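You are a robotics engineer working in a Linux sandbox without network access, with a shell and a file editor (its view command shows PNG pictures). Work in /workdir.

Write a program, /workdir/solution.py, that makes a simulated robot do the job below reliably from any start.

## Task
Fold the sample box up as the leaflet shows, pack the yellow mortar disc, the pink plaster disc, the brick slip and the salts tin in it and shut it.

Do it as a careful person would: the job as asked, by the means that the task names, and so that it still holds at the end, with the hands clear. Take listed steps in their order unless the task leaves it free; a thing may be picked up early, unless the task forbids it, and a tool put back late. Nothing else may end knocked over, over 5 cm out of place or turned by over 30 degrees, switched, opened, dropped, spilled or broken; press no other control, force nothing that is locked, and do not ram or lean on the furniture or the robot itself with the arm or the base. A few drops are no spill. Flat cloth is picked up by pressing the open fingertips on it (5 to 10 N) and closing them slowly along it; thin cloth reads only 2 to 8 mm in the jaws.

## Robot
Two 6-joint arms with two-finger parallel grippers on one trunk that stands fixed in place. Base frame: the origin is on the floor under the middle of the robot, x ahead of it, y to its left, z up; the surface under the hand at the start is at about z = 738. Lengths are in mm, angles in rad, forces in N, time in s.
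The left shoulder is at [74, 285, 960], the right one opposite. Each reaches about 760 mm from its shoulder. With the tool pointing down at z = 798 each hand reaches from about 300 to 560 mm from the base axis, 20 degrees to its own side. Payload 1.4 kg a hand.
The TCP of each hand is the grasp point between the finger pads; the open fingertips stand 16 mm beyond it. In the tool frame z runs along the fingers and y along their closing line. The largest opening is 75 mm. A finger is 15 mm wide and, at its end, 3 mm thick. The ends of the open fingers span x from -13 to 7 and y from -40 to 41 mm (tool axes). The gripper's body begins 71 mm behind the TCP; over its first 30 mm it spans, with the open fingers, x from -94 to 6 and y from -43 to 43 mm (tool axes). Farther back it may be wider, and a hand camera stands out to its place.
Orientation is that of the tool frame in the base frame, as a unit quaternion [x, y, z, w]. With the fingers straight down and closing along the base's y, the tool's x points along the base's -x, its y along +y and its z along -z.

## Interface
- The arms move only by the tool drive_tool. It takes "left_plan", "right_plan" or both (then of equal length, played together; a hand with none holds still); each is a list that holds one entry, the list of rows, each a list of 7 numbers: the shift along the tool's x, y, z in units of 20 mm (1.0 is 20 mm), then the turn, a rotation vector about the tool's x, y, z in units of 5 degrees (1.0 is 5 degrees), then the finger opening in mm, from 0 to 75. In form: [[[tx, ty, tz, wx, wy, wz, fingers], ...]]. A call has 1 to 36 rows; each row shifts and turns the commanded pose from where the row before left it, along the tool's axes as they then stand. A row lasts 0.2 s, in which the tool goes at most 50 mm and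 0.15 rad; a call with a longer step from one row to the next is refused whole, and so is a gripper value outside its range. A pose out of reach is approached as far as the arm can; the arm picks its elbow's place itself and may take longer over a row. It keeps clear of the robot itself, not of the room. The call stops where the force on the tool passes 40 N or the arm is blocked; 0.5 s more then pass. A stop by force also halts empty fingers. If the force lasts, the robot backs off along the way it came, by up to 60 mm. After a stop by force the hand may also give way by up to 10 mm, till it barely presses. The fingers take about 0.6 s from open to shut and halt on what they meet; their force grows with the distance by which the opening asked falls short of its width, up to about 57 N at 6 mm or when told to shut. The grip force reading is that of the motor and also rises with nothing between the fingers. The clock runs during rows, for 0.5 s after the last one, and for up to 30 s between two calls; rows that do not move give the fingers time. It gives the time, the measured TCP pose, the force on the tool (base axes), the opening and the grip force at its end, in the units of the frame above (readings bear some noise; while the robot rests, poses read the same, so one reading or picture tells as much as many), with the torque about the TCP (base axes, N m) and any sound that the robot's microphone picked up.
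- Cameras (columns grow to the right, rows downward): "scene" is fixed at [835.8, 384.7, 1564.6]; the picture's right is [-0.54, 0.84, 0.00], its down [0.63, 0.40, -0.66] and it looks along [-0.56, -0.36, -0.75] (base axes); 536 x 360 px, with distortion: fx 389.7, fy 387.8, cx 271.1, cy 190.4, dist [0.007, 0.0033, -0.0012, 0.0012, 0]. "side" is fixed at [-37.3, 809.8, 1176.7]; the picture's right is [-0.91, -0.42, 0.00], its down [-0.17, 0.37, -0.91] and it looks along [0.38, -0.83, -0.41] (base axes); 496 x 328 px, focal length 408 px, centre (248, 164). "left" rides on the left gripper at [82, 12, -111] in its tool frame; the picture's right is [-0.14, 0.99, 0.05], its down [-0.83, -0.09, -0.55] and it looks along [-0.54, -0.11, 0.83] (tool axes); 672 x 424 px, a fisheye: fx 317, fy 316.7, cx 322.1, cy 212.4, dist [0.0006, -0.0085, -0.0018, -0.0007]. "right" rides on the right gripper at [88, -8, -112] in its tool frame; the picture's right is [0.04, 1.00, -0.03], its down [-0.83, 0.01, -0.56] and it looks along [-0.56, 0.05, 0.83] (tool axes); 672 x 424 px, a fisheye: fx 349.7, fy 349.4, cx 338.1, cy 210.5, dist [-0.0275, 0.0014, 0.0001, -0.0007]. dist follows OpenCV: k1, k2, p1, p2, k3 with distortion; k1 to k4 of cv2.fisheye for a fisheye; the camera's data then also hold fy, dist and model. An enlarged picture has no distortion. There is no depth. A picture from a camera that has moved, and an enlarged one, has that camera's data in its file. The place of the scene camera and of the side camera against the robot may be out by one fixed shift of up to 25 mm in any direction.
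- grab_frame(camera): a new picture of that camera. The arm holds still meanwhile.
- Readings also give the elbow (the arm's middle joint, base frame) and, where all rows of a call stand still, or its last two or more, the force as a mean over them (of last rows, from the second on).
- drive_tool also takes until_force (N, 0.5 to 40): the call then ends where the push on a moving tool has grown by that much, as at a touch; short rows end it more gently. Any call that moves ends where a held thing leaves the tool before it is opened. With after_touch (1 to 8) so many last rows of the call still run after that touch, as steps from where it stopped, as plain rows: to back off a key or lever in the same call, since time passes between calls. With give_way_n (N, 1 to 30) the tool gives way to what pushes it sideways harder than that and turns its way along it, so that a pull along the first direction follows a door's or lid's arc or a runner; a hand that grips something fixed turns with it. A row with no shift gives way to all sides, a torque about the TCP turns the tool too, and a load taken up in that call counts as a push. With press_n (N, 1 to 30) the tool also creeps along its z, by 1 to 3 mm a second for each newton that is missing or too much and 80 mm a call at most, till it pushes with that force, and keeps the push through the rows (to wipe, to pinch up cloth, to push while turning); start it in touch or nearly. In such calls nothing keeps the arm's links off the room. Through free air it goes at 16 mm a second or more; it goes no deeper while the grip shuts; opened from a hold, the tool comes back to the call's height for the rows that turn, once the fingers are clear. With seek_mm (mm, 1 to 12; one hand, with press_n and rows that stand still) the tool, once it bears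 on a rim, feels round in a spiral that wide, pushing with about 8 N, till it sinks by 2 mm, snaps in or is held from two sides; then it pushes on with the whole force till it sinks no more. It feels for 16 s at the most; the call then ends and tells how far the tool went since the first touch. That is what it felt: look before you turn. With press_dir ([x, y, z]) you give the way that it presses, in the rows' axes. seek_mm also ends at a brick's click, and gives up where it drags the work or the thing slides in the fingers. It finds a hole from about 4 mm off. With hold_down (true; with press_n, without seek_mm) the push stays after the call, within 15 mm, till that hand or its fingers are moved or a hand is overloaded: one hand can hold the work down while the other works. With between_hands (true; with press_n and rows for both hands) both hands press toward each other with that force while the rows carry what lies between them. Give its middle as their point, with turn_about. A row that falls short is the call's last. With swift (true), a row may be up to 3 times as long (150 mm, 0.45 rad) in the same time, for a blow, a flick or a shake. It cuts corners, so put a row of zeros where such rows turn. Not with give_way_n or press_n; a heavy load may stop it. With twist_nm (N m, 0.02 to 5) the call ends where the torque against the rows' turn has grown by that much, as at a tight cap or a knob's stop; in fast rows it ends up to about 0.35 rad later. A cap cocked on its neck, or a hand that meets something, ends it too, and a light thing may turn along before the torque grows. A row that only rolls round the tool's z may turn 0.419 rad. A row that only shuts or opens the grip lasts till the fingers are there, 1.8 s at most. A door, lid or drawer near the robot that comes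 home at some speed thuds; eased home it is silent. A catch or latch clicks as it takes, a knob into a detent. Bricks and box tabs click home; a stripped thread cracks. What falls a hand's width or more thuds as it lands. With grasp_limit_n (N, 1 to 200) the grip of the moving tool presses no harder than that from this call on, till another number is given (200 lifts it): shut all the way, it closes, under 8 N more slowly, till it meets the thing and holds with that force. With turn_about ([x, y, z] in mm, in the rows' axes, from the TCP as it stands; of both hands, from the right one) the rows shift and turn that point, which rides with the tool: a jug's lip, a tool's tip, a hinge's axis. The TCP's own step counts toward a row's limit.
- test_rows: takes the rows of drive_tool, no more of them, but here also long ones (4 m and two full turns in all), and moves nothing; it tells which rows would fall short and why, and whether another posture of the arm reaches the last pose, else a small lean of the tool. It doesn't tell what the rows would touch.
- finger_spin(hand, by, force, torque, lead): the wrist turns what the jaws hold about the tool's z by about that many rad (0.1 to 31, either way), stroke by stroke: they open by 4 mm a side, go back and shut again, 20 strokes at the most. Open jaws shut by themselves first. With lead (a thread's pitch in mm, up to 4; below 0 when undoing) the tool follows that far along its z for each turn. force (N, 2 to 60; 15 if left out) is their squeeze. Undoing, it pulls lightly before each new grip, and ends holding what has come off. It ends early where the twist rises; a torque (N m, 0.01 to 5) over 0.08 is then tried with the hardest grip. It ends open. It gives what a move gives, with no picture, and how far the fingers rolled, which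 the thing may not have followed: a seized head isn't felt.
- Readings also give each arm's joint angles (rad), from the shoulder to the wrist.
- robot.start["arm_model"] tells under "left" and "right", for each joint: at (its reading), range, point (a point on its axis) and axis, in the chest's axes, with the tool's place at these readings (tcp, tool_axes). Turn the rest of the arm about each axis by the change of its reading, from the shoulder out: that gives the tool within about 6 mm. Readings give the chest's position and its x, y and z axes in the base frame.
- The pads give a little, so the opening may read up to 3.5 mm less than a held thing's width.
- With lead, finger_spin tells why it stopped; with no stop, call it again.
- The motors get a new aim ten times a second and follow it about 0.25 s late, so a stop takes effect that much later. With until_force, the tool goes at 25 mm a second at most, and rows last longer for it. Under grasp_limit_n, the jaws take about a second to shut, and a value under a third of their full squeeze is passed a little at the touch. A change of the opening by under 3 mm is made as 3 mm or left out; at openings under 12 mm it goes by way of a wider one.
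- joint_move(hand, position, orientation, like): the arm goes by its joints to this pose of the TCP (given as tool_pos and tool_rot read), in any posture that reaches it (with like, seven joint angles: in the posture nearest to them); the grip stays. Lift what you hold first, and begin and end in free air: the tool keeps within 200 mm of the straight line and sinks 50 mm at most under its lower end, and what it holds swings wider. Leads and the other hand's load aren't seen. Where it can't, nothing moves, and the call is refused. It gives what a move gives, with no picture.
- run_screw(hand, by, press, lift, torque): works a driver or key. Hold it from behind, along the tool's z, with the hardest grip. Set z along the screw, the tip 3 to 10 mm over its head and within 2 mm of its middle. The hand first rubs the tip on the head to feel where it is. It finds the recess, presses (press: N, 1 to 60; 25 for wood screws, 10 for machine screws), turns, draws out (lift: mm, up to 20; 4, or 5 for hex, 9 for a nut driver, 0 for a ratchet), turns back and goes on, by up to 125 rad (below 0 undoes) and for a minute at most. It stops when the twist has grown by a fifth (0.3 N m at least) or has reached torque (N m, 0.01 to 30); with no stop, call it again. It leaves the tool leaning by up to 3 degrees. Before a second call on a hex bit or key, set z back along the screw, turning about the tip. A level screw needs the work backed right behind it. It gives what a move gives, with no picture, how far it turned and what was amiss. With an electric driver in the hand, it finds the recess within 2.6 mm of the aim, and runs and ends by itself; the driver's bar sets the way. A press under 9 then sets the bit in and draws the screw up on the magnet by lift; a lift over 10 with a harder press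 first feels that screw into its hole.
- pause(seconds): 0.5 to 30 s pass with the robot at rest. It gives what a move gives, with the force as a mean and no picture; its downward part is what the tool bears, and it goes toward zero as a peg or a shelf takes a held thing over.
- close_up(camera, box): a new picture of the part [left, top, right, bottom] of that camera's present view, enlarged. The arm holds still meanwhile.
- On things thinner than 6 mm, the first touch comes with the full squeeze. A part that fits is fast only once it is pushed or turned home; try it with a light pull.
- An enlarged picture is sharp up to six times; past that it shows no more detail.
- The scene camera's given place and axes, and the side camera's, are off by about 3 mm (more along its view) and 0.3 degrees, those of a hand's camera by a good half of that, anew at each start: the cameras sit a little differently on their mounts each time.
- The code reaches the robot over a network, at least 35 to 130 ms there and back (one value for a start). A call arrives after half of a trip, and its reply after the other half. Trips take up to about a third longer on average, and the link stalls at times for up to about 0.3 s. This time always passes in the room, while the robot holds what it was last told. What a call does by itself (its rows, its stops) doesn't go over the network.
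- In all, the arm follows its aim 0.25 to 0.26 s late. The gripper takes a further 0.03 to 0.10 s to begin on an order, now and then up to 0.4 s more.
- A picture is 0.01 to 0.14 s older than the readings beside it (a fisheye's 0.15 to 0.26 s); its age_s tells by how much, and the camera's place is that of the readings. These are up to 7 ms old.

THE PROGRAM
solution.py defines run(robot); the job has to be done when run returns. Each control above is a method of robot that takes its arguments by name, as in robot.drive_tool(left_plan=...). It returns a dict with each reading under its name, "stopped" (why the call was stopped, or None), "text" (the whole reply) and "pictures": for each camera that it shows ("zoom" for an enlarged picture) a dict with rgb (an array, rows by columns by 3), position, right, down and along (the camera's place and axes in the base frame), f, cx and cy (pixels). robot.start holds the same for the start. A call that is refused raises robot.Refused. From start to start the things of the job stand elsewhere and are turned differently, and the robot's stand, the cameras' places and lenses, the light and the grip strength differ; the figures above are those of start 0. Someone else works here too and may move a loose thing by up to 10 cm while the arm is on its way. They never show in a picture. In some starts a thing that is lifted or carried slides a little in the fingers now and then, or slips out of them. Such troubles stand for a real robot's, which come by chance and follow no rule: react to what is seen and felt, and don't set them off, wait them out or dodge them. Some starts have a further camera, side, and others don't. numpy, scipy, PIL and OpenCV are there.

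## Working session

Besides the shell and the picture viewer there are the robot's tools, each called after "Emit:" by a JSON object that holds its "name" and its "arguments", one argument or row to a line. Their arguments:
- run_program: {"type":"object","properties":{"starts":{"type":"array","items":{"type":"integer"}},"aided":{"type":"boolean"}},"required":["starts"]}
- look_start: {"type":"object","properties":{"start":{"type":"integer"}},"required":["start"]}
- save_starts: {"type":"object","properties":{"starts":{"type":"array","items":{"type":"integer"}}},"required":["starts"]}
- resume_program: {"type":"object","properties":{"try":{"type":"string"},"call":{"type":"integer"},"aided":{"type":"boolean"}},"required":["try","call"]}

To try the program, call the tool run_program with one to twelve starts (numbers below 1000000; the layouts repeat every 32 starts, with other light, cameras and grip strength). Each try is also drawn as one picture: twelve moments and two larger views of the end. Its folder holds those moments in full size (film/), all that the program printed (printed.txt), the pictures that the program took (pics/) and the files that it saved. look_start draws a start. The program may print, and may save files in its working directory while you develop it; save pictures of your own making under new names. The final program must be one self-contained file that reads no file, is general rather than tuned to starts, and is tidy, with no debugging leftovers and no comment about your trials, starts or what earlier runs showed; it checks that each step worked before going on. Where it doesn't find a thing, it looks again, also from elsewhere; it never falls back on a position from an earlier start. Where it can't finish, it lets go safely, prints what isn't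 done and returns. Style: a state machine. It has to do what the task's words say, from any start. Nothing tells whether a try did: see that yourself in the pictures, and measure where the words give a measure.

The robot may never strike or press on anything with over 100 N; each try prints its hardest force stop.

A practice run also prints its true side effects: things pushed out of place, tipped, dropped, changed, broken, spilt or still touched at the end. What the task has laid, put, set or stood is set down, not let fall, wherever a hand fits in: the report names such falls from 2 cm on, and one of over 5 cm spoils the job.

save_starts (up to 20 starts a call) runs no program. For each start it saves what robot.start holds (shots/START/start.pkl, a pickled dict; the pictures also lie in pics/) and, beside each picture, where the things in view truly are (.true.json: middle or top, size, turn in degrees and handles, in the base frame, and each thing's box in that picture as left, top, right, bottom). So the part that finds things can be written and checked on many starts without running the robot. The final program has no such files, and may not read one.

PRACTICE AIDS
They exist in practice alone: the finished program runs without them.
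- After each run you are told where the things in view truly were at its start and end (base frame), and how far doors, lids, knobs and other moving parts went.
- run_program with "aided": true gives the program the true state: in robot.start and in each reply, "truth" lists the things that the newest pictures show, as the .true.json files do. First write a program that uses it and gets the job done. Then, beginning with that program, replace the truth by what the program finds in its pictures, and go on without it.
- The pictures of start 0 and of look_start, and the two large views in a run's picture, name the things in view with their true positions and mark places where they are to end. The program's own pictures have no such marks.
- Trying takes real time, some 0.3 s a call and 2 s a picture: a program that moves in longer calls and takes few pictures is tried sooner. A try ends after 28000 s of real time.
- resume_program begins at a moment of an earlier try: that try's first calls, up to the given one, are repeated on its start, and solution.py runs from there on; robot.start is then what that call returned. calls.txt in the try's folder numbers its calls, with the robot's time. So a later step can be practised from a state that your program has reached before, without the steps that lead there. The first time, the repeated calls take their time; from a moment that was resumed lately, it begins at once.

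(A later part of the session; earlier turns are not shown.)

View /workdir/dev/m.png

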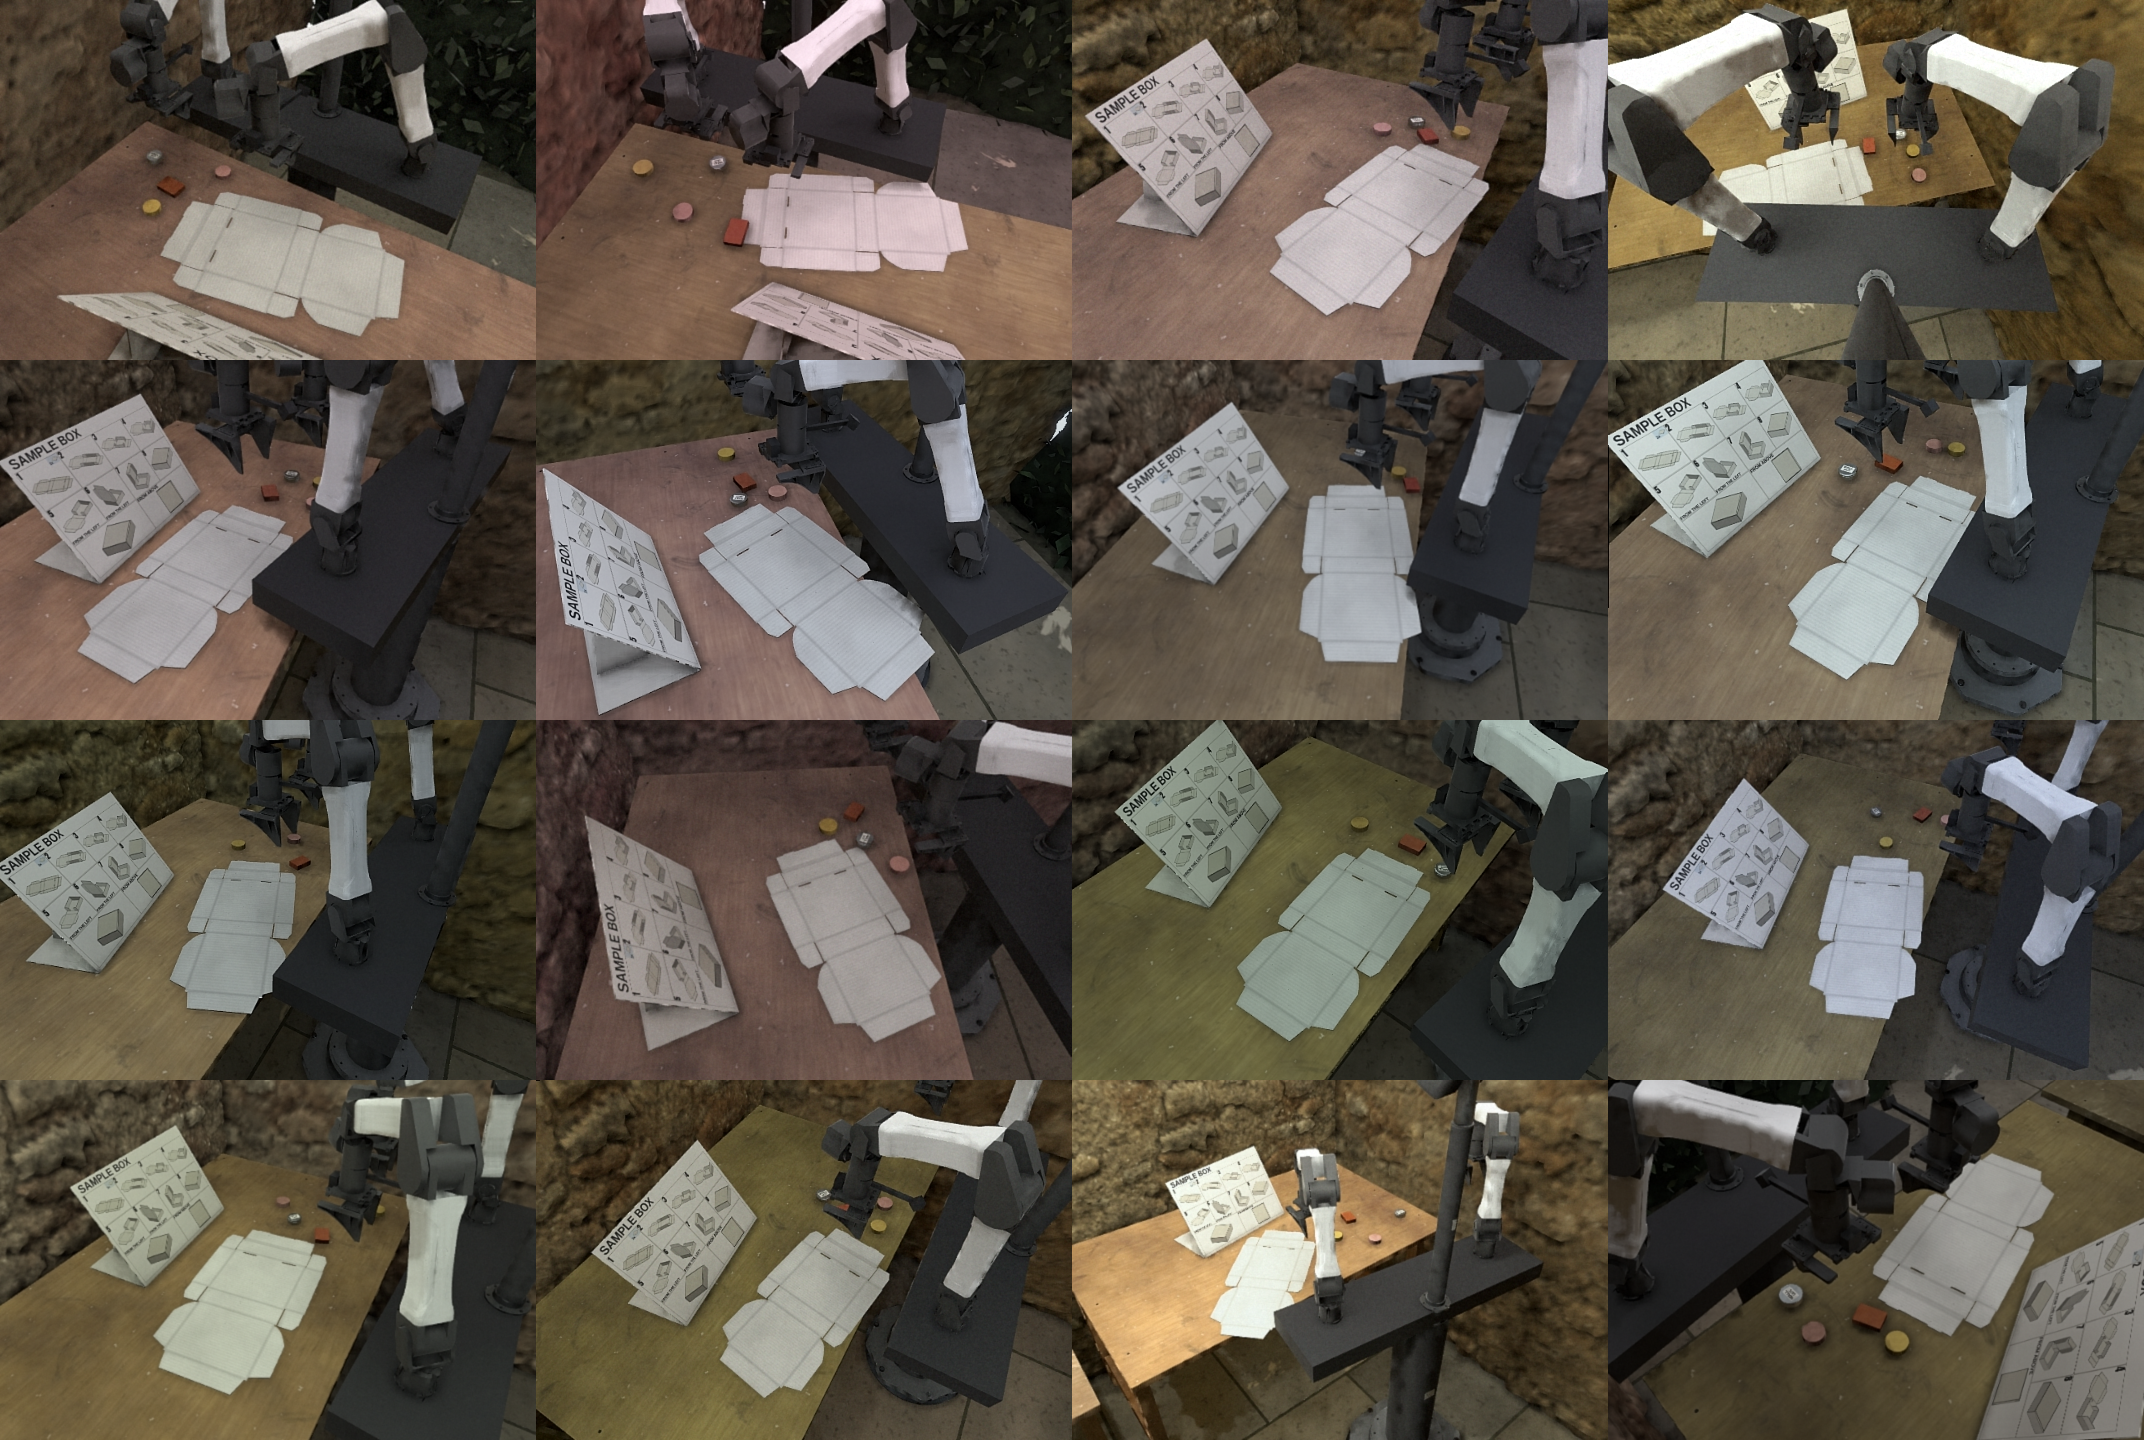

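```bash
cd /workdir && cat > solution.py <<'E'
def run(robot):
    for b in ([10,30,210,190],[10,90,110,165],[70,40,170,115],[50,120,150,195],[110,75,210,150],[190,130,430,320]):
        r=robot.close_up(camera="scene", box=b)
        print(r['text'])
        print({k:(v if k!='rgb' else v.shape) for k,v in r['pictures']['zoom'].items()})
    print(robot.start.get('truth'))
    r=robot.drive_tool(left_plan=[[[0,0,0,0,0,0,0]]*3])
    print(r['text'], r.keys(), r['pictures'].keys())
    print(r.get('truth'))
    r=robot.test_rows(left_plan=[[[0,0,5,0,0,0,0],[0,0,0,0,18,0,0],[0,0,20,0,0,0,0]]])
    print(r['text'], r.keys())
E
```

```text
(no output)
```

Emit:
{"name": "run_program", "arguments": {
  "starts": [2],
  "aided": true
}}

```text
start 2: the program ran to its end; ended at 2 s after 8 calls; force stops 0; side effects: none; picture: runs/003_start2/film.png
truly, at the start (base frame, mm): sample box middle [398.0, 148.0, 740.0], turned -1.0 degrees; yellow mortar disc middle [419.0, -169.0, 747.0], turned 104.0 degrees; sample box inside top [398.0, 149.0, 741.0], turned -1.0 degrees; pink plaster disc middle [603.0, -43.0, 747.0], turned 130.0 degrees; brick slip middle [482.0, -92.0, 747.0], turned -38.0 degrees; salts tin middle [546.0, -139.0, 748.0], turned -129.0 degrees; sample box left side middle [280.0, 149.0, 740.0], turned to 0.0 degrees (shut 90.0, open 0.0); sample box left front ear middle [279.0, 29.0, 740.0], turned to -0.0 degrees (shut 90.0, open 0.0); sample box front wall middle [397.0, 26.0, 740.0], turned to -0.0 degrees (shut 90.0, open 0.0); sample box wall top middle [397.0, -3.0, 740.0], turned to -0.0 degrees (shut 90.0, open 0.0); sample box inner wall middle [397.0, -31.0, 740.0], turned to -0.0 degrees (shut 90.0, open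 0.0); sample box left back ear middle [281.0, 270.0, 740.0], turned to 0.0 degrees (shut 90.0, open 0.0); sample box back wall middle [400.0, 269.0, 740.0], turned to -0.0 degrees (shut 90.0, open 0.0); sample box right side middle [517.0, 147.0, 740.0], turned to 0.0 degrees (shut 90.0, open 0.0); sample box right front ear middle [516.0, 26.0, 740.0], turned to -0.0 degrees (shut 90.0, open 0.0); sample box right back ear middle [518.0, 267.0, 740.0], turned to 0.0 degrees (shut 90.0, open 0.0)
truly, at the end (base frame, mm): sample box middle [398.0, 148.0, 740.0], turned -1.0 degrees; yellow mortar disc middle [419.0, -169.0, 747.0], turned 104.0 degrees; sample box inside top [398.0, 149.0, 741.0], turned -1.0 degrees; pink plaster disc middle [603.0, -43.0, 747.0], turned 130.0 degrees; brick slip middle [482.0, -92.0, 747.0], turned -38.0 degrees; salts tin middle [546.0, -139.0, 748.0], turned -129.0 degrees; sample box left side middle [280.0, 149.0, 740.0], turned to 0.0 degrees (shut 90.0, open 0.0); sample box left front ear middle [279.0, 29.0, 740.0], turned to -0.0 degrees (shut 90.0, open 0.0); sample box front wall middle [397.0, 26.0, 740.0], turned to -0.0 degrees (shut 90.0, open 0.0); sample box wall top middle [397.0, -3.0, 740.0], turned to -0.0 degrees (shut 90.0, open 0.0); sample box inner wall middle [397.0, -31.0, 740.0], turned to -0.0 degrees (shut 90.0, open 0.0); sample box left back ear middle [281.0, 270.0, 740.0], turned to 0.0 degrees (shut 90.0, open 0.0); sample box back wall middle [400.0, 269.0, 740.0], turned to -0.0 degrees (shut 90.0, open 0.0); sample box right side middle [517.0, 147.0, 740.0], turned to 0.0 degrees (shut 90.0, open 0.0); sample box right front ear middle [516.0, 26.0, 740.0], turned to -0.0 degrees (shut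 90.0, open 0.0); sample box right back ear middle [518.0, 267.0, 740.0], turned to 0.0 degrees (shut 90.0, open 0.0)
truly, parts that move: sample box left side turns from 90 (shut) to 0 (open) degrees: 0 at the start, 0 to 0 on the way, 0 at the end; sample box left front ear turns from 90 (shut) to 0 (open) degrees: -0 at the start, -0 to -0 on the way, -0 at the end; sample box front wall turns from 90 (shut) to 0 (open) degrees: -0 at the start, -0 to -0 on the way, -0 at the end; sample box wall top turns from 90 (shut) to 0 (open) degrees: -0 at the start, -0 to -0 on the way, -0 at the end; sample box inner wall turns from 90 (shut) to 0 (open) degrees: -0 at the start, -0 to -0 on the way, -0 at the end; sample box left back ear turns from 90 (shut) to 0 (open) degrees: 0 at the start, 0 to 0 on the way, 0 at the end; sample box back wall turns from 90 (shut) to 0 (open) degrees: -0 at the start, -0 to -0 on the way, -0 at the end; sample box right side turns from 90 (shut) to 0 (open) degrees: 0 at the start, 0 to 0 on the way, 0 at the end
0, 747.0], 'size': [61.0, 42.0, 18.0], 'yaw': -38.0, 'tilt': 0, 'foot_top_z': [738.0, 756.0]}, {'name': 'salts tin', 'centre': [546.0, -139.0, 748.0], 'size': [52.0, 52.0, 19.0], 'yaw': -129.0, 'tilt': 0, 'foot_top_z': [738.0, 757.0]}, {'name': 'sample box left side', 'centre': [280.0, 149.0, 740.0], 'moves': 'turns', 'axis': [0.01, 1.0, 0.0], 'pivot': [306.0, 149.0, 740.0], 'now': 0.0, 'shut_open': [90.0, 0.0]}, {'name': 'sample box left front ear', 'centre': [279.0, 29.0, 740.0], 'handles': [[289.0, 6.0, 740.0]], 'moves': 'turns', 'axis': [-1.0, 0.01, 0.0], 'pivot': [278.0, 57.0, 740.0], 'now': -0.0, 'shut_open': [90.0, 0.0]}, {'name': 'sample box front wall', 'centre': [397.0, 26.0, 740.0], 'moves': 'turns', 'axis': [-1.0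, 0.01, 0.0], 'pivot': [397.0, 52.0, 740.0], 'now': -0.0, 'shut_open': [90.0, 0.0]}, {'name': 'sample box wall top', 'centre': [397.0, -3.0, 740.0], 'moves': 'turns', 'axis': [-1.0, 0.01, 0.0], 'pivot': [397.0, 1.0, 740.0], 'now': -0.0, 'shut_open': [90.0, 0.0]}, {'name': 'sample box inner wall', 'centre': [397.0, -31.0, 740.0], 'handles': [[396.0, -49.0, 740.0]], 'moves': 'turns', 'axis': [-1.0, 0.01, 0.0], 'pivot': [397.0, -6.0, 740.0], 'now': -0.0, 'shut_open': [90.0, 0.0]}, {'name': 'sample box left back ear', 'centre': [281.0, 270.0, 740.0], 'handles': [[291.0, 292.0, 740.0]], 'moves': 'turns', 'axis': [1.0, -0.01, 0.0], 'pivot': [280.0, 241.0, 740.0], 'now': 0.0, 'shut_open': [90.0, 0.0]}, {'name': 'sample box back wall', 'centre': [400.0, 269.0, 740.0], 'moves': 'turns', 'axis': [1.0, -0.01, 0.0], 'pivot': [399.0, 243.0, 740.0], 'now': -0.0, 'shut_open': [90.0, 0.0]}, {'name': 'sample box right side', 'centre': [517.0, 147.0, 740.0], 'moves': 'turns', 'axis': [-0.01, -1.0, 0.0], 'pivot': [491.0, 147.0, 740.0], 'now': 0.0, 'shut_open': [90.0, 0.0]}, {'name': 'sample box right front ear', 'centre': [516.0, 26.0, 740.0], 'handles': [[511.0, 4.0, 740.0]], 'moves': 'turns', 'axis': [-1.0, 0.01, 0.0], 'pivot': [517.0, 55.0, 740.0], 'now': -0.0, 'shut_open': [90.0, 0.0]}, {'name': 'sample box right back ear', 'centre': [518.0, 267.0, 740.0], 'handles': [[514.0, 290.0, 740.0]], 'moves': 'turns', 'axis': [1.0, -0.01, 0.0], 'pivot': [518.0, 239.0, 740.0], 'now': 0.0, 'shut_open': [90.0, 0.0]}]
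left hand would fall short: row 2, 3 (row 2: joint 4 at its end (1 is at the shoulder); short by 1.0 mm and 0.96 rad; no clear posture reaches the last pose from here) dict_keys(['stopped', 'text', 'left hand would fall short', 'truth', 'pictures'])
```

```bash
cd /workdir && ls -R runs | head -50; cut -c1-600 runs/003_start2/printed.txt; cat runs/003_start2/calls.txt
```

```text
runs:
003_start2

runs/003_start2:
calls.txt
film
film.png
pics
printed.txt
solution.py

runs/003_start2/film:
00_0s.png
01_0s.png
02_0s.png
03_0s.png
04_0s.png
05_0s.png
06_2s.png
07_2s.png
08_2s.png
09_2s.png
10_2s.png
11_2s.png

runs/003_start2/pics:
000_left.json
000_left.png
000_right.json
000_right.png
000_scene.json
000_scene.png
000_side.json
000_side.png
001_zoom.json
001_zoom.png
002_zoom.json
002_zoom.png
003_zoom.json
003_zoom.png
004_zoom.json
004_zoom.png
005_zoom.json
005_zoom.png
006_zoom.json
006_zoom.png
2.23 times; it has an f, cx and cy of its own
{'position': array([  55.3,  808.1, 1347.3]), 'right': array([-0.7745, -0.6326,  0.    ]), 'down': array([-0.3806,  0.466 , -0.7987]), 'along': array([ 0.5052, -0.6186, -0.6017]), 'f': 877.7, 'cx': 621.6, 'cy': 322.8, 'age_s': 0.021, 'rgb': (357, 536, 3)}
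4.76 times; it has an f, cx and cy of its own
{'position': array([  55.3,  808.1, 1347.3]), 'right': array([-0.7745, -0.6326,  0.    ]), 'down': array([-0.3806,  0.466 , -0.7987]), 'along': array([ 0.5052, -0.6186, -0.6017]), 'f': 1875.3, 'cx': 1260.0, 'cy': 402.8, 'age_s': 0.044, 'rgb': (357, 536, 3)}
4.76 times; it has an f, cx and cy of its own
{'position': array([  55.3,  808.1, 1347.3]), 'right': array([-0.7745, -0.6326,  0.    ]), 'down': array([-0.3806,  0.466 , -0.7987]), 'along': array([ 0.5052, -0.6186, -0.6017]), 'f': 1873.1, 'cx': 974.4, 'cy': 640.7, 'age_s': 0.024, 'rgb': (357, 536, 3)}
4.76 times; it has an f, cx and cy of its own
{'position': array([  55.3,  808.1, 1347.3]), 'right': array([-0.7745, -0.6326,  0.    ]), 'down': array([-0.3806,  0.466 , -0.7987]), 'along': array([ 0.5052, -0.6186, -0.6017]), 'f': 1873.1, 'cx': 1069.4, 'cy': 260.2, 'age_s': 0.047, 'rgb': (357, 536, 3)}
4.75 times; it has an f, cx and cy of its own
{'position': array([  55.3,  808.1, 1347.3]), 'right': array([-0.7745, -0.6326,  0.    ]), 'down': array([-0.3806,  0.466 , -0.7987]), 'along': array([ 0.5052, -0.6186, -0.6017]), 'f': 1871.1, 'cx': 785.2, 'cy': 474.1, 'age_s': 0.047, 'rgb': (357, 536, 3)}
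1.88 times; it has an f, cx and cy of its own
{'position': array([  55.3,  808.1, 1347.3]), 'right': array([-0.7745, -0.6326,  0.    ]), 'down': array([-0.3806,  0.466 , -0.7987]), 'along': array([ 0.5052, -0.6186, -0.6017]), 'f': 739.5, 'cx': 191.6, 'cy': 83.9, 'age_s': 0.026, 'rgb': (357, 536, 3)}
[{'name': 'sample box', 'centre': [398.0, 148.0, 740.0], 'size': [185.0, 190.0, 3.0], 'yaw': -1.0, 'tilt': 0, 'foot_top_z': [738.0, 741.0]}, {'name': 'yellow mortar disc', 'centre': [419.0, -169.0, 747.0], 'size': [53.0, 53.0, 18.0], 'yaw': 104.0, 'tilt': 0, 'foot_top_z': [738.0, 756.0]}, {'name': 'sample box inside', 'top': [398.0, 149.0, 741.0], 'size': [158.0, 154.0], 'yaw': -1.0}, {'name': 'pink plaster disc', 'centre': [603.0, -43.0, 747.0], 'size': [53.0, 53.0, 18.0], 'yaw': 130.0, 'tilt': 0, 'foot_top_z': [738.0, 756.0]}, {'name': 'brick slip', 'centre': [482.0, -92.0, 747.0], 'size': [
clock: 2.3
left_tool_pos: [320.4, 99.4, 951.7]
left_tool_rot: [0.002, 1.0, -0.011, 0.008]
left_wrist_force: [1.4, -0.9, 0.1]
left_mean force: [0.55, -0.15, 0.46]
left_torque: [-0.01, 0.02, 0.01]
left_opening: 0.0
left_grip_force: 35.5
left_joint angles: [0.579, 0.337, 0.0, 1.541, 1.241, 1.562, 0.576]
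left_elbow: [150.0, 240.9, 1208.8]
right_tool_pos: [308.5, -128.6, 978.9]
right_tool_rot: [0.0, 1.0, 0.008, 0.002]
right_wrist_force: [-0.9, 0.7, -0.4]
right_mean force: [0.01, -0.19, 0.16]
right_torque: [0.04, 0.0, 0.03]
right_opening: 75.0
right_grip_force: 0.0
right_joint angles: [0.524, 0.244, 0.0, 1.553, 1.333, 1.559, 0.524]
right_elbow: [133.0, -258.2, 1215.9]
left joints allow a turn about the tool's z of: [2.793, -1.396]
chest position: [0.0, -0.2, 959.9]
chest axes: [[1.0, 0.0, 0.0], [0.0, 1.0, 0.0], [0.0, 0.0, 1.0]] dict_keys(['stopped', 'text', 'clock', 'left_tool_pos', 'left_tool_rot', 'left_wrist_force', 'left_mean force', 'left_torque', 'left_opening', 'left_grip_force', 'left_joint angles', 'left_elbow', 'right_tool_pos', 'right_tool_rot', 'right_wrist_force', 'right_mean force', 'right_torque', 'right_opening', 'right_grip_force', 'right_joint angles', 'right_elbow', "left joints allow a turn about the tool's z of", 'chest position', 'chest axes', 'truth', 'pictures']) dict_keys([])
[{'name': 'sample box', 'centre': [398.0, 148.0, 740.0], 'size': [185.0, 190.0, 3.0], 'yaw': -1.0, 'tilt': 0, 'foot_top_z': [738.0, 741.0]}, {'name': 'yellow mortar disc', 'centre': [419.0, -169.0, 747.0], 'size': [53.0, 53.0, 18.0], 'yaw': 104.0, 'tilt': 0, 'foot_top_z': [738.0, 756.0]}, {'name': 'sample box inside', 'top': [398.0, 149.0, 741.0], 'size': [158.0, 154.0], 'yaw': -1.0}, {'name': 'pink plaster disc', 'centre': [603.0, -43.0, 747.0], 'size': [53.0, 53.0, 18.0], 'yaw': 130.0, 'tilt': 0, 'foot_top_z': [738.0, 756.0]}, {'name': 'brick slip', 'centre': [482.0, -92.0, 747.0], 'size': [
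left hand would fall short: row 2, 3 (row 2: joint 4 at its end (1 is at the shoulder); short by 1.0 mm and 0.96 rad; no clear posture reaches the last pose from here) dict_keys(['stopped', 'text', 'left hand would fall short', 'truth', 'pictures'])
1 0.1 s close_up
2 0.2 s close_up
3 0.2 s close_up
4 0.3 s close_up
5 0.4 s close_up
6 0.5 s close_up
7 2.3 s drive_tool
8 2.4 s test_rows
```

```bash
cd /workdir && cat > dev/mont.py <<'E'
import sys
from PIL import Image
# usage: mont.py out cols scale files...
out,cols,sc=sys.argv[1],int(sys.argv[2]),float(sys.argv[3])
ims=[Image.open(f).convert('RGB') for f in sys.argv[4:]]
ims=[i.resize((int(i.width*sc),int(i.height*sc)),Image.LANCZOS) for i in ims]
w=max(i.width for i in ims);h=max(i.height for i in ims)
W=Image.new('RGB',(w*cols,h*((len(ims)+cols-1)//cols)))
for k,i in enumerate(ims): W.paste(i,(w*(k%cols),h*(k//cols)))
W.save(out)
E
python3 dev/mont.py dev/m.png 2 1.5 runs/003_start2/pics/00[1-6]_zoom.png
```

```text
(no output)
```

View /workdir/dev/m.png

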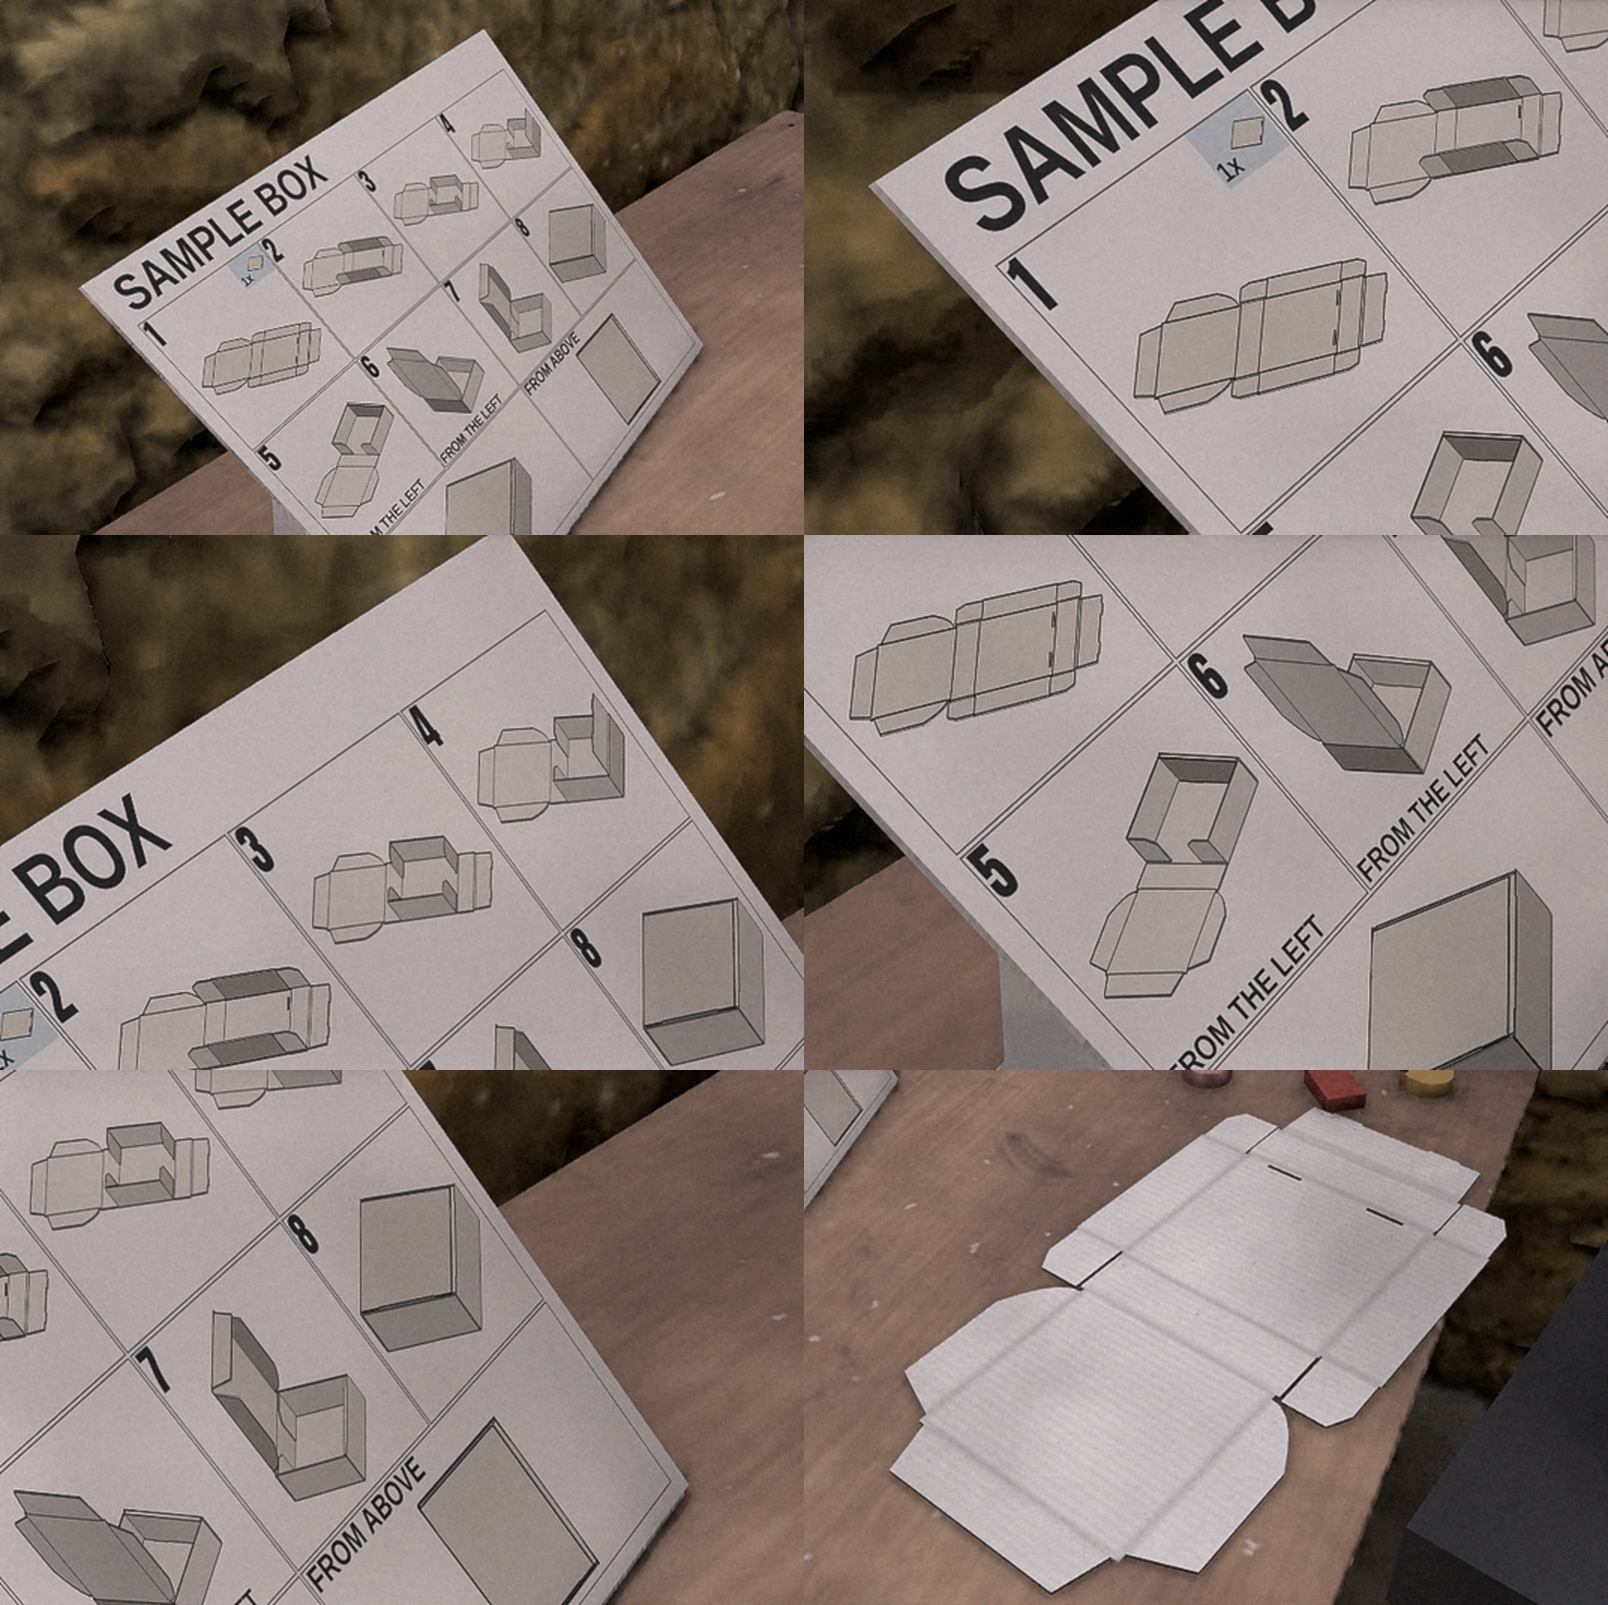

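View /workdir/runs/003_start2/film.png

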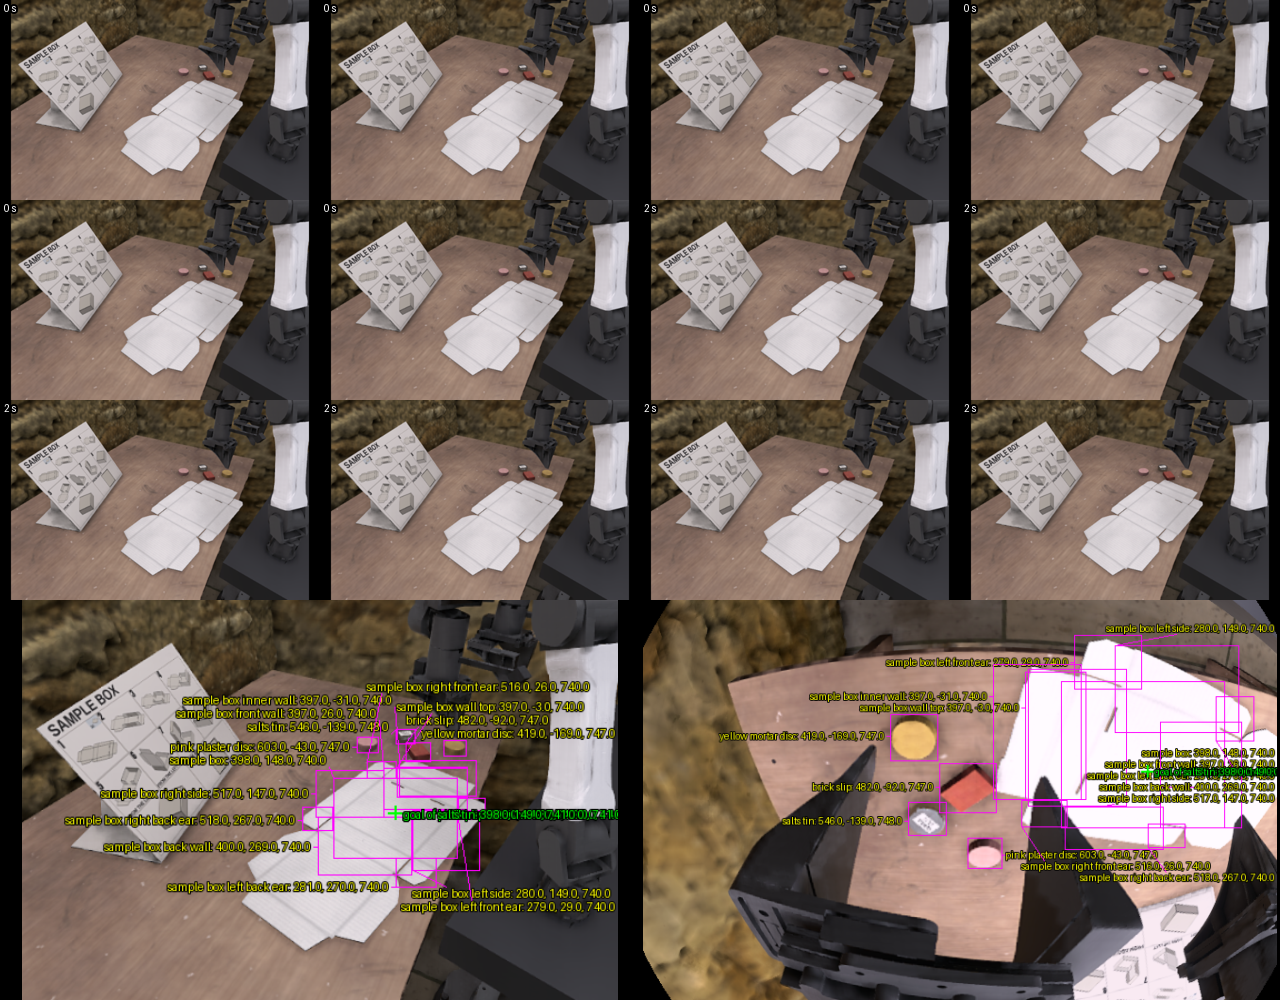

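```bash
cd /workdir && cat > dev/cam.py <<'E'
import numpy as np, cv2, json, glob, pickle
def project(p,X):
    X=np.asarray(X,float)
    R=np.array([p['right'],p['down'],p['along']]); c=(X-np.array(p['position']))@R.T
    fx=p['f'];fy=p.get('fy',fx); m=p.get('model')
    if m=='fisheye':
        r=np.hypot(c[...,0],c[...,1]);th=np.arctan2(r,c[...,2]);k=p['dist']
        td=th*(1+k[0]*th**2+k[1]*th**4+k[2]*th**6+k[3]*th**8); s=td/np.maximum(r,1e-9)
        x=c[...,0]*s;y=c[...,1]*s; ok=th<1.25
    else:
        z=np.maximum(c[...,2],1e-6);x=c[...,0]/z;y=c[...,1]/z; ok=(c[...,2]>0)&(x*x+y*y<2)
        if m=='radial':
            k1,k2,p1,p2,k3=p['dist'];r2=x*x+y*y;g=1+k1*r2+k2*r2**2+k3*r2**3
            x,y=x*g+2*p1*x*y+p2*(r2+2*x*x),y*g+p1*(r2+2*y*y)+2*p2*x*y
    return np.stack([np.where(ok,fx*x+p['cx'],-99),np.where(ok,fy*y+p['cy'],-99)],-1)
def truth(s):
    th={}
    for f in glob.glob(f'/workdir/shots/{s}/pics/*.true.json'):
        for t in json.load(open(f))['things']: th[t['name']]=t
    return th
def start(s): return pickle.load(open(f'/workdir/shots/{s}/start.pkl','rb'))
def top(p,z,x0=0,x1=1000,y0=-600,y1=800,res=3):
    xs=np.arange(x1,x0,-res);ys=np.arange(y1,y0,-res)
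    X,Y=np.meshgrid(xs,ys,indexing='ij')
    uv=project(p,np.stack([X,Y,np.full(X.shape,z)],-1)).astype(np.float32)
    return cv2.remap(p['rgb'],uv[...,0],uv[...,1],cv2.INTER_LINEAR)
E
python3 - <<'E'
import sys; sys.path.insert(0,'/workdir/dev')
from cam import *
for name,rng in (('m',range(16)),('m2',range(16,32))):
    ims=[]
    for s in rng:
        d=start(s);z=truth(s)['sample box']['centre'][2]
        im=top(d['pictures']['scene'],z).copy()
        for y in (300,-300): cv2.circle(im,((800-y)//3,(1000-60)//3),560//3,(0,255,0),1)
        cv2.putText(im,str(s),(5,25),0,0.8,(255,255,0),2)
        ims.append(im)
    W=np.vstack([np.hstack(ims[i:i+4]) for i in range(0,16,4)])
    cv2.imwrite(f'/workdir/dev/{name}.png',W[...,::-1])
E
```

```text
(no output)
```

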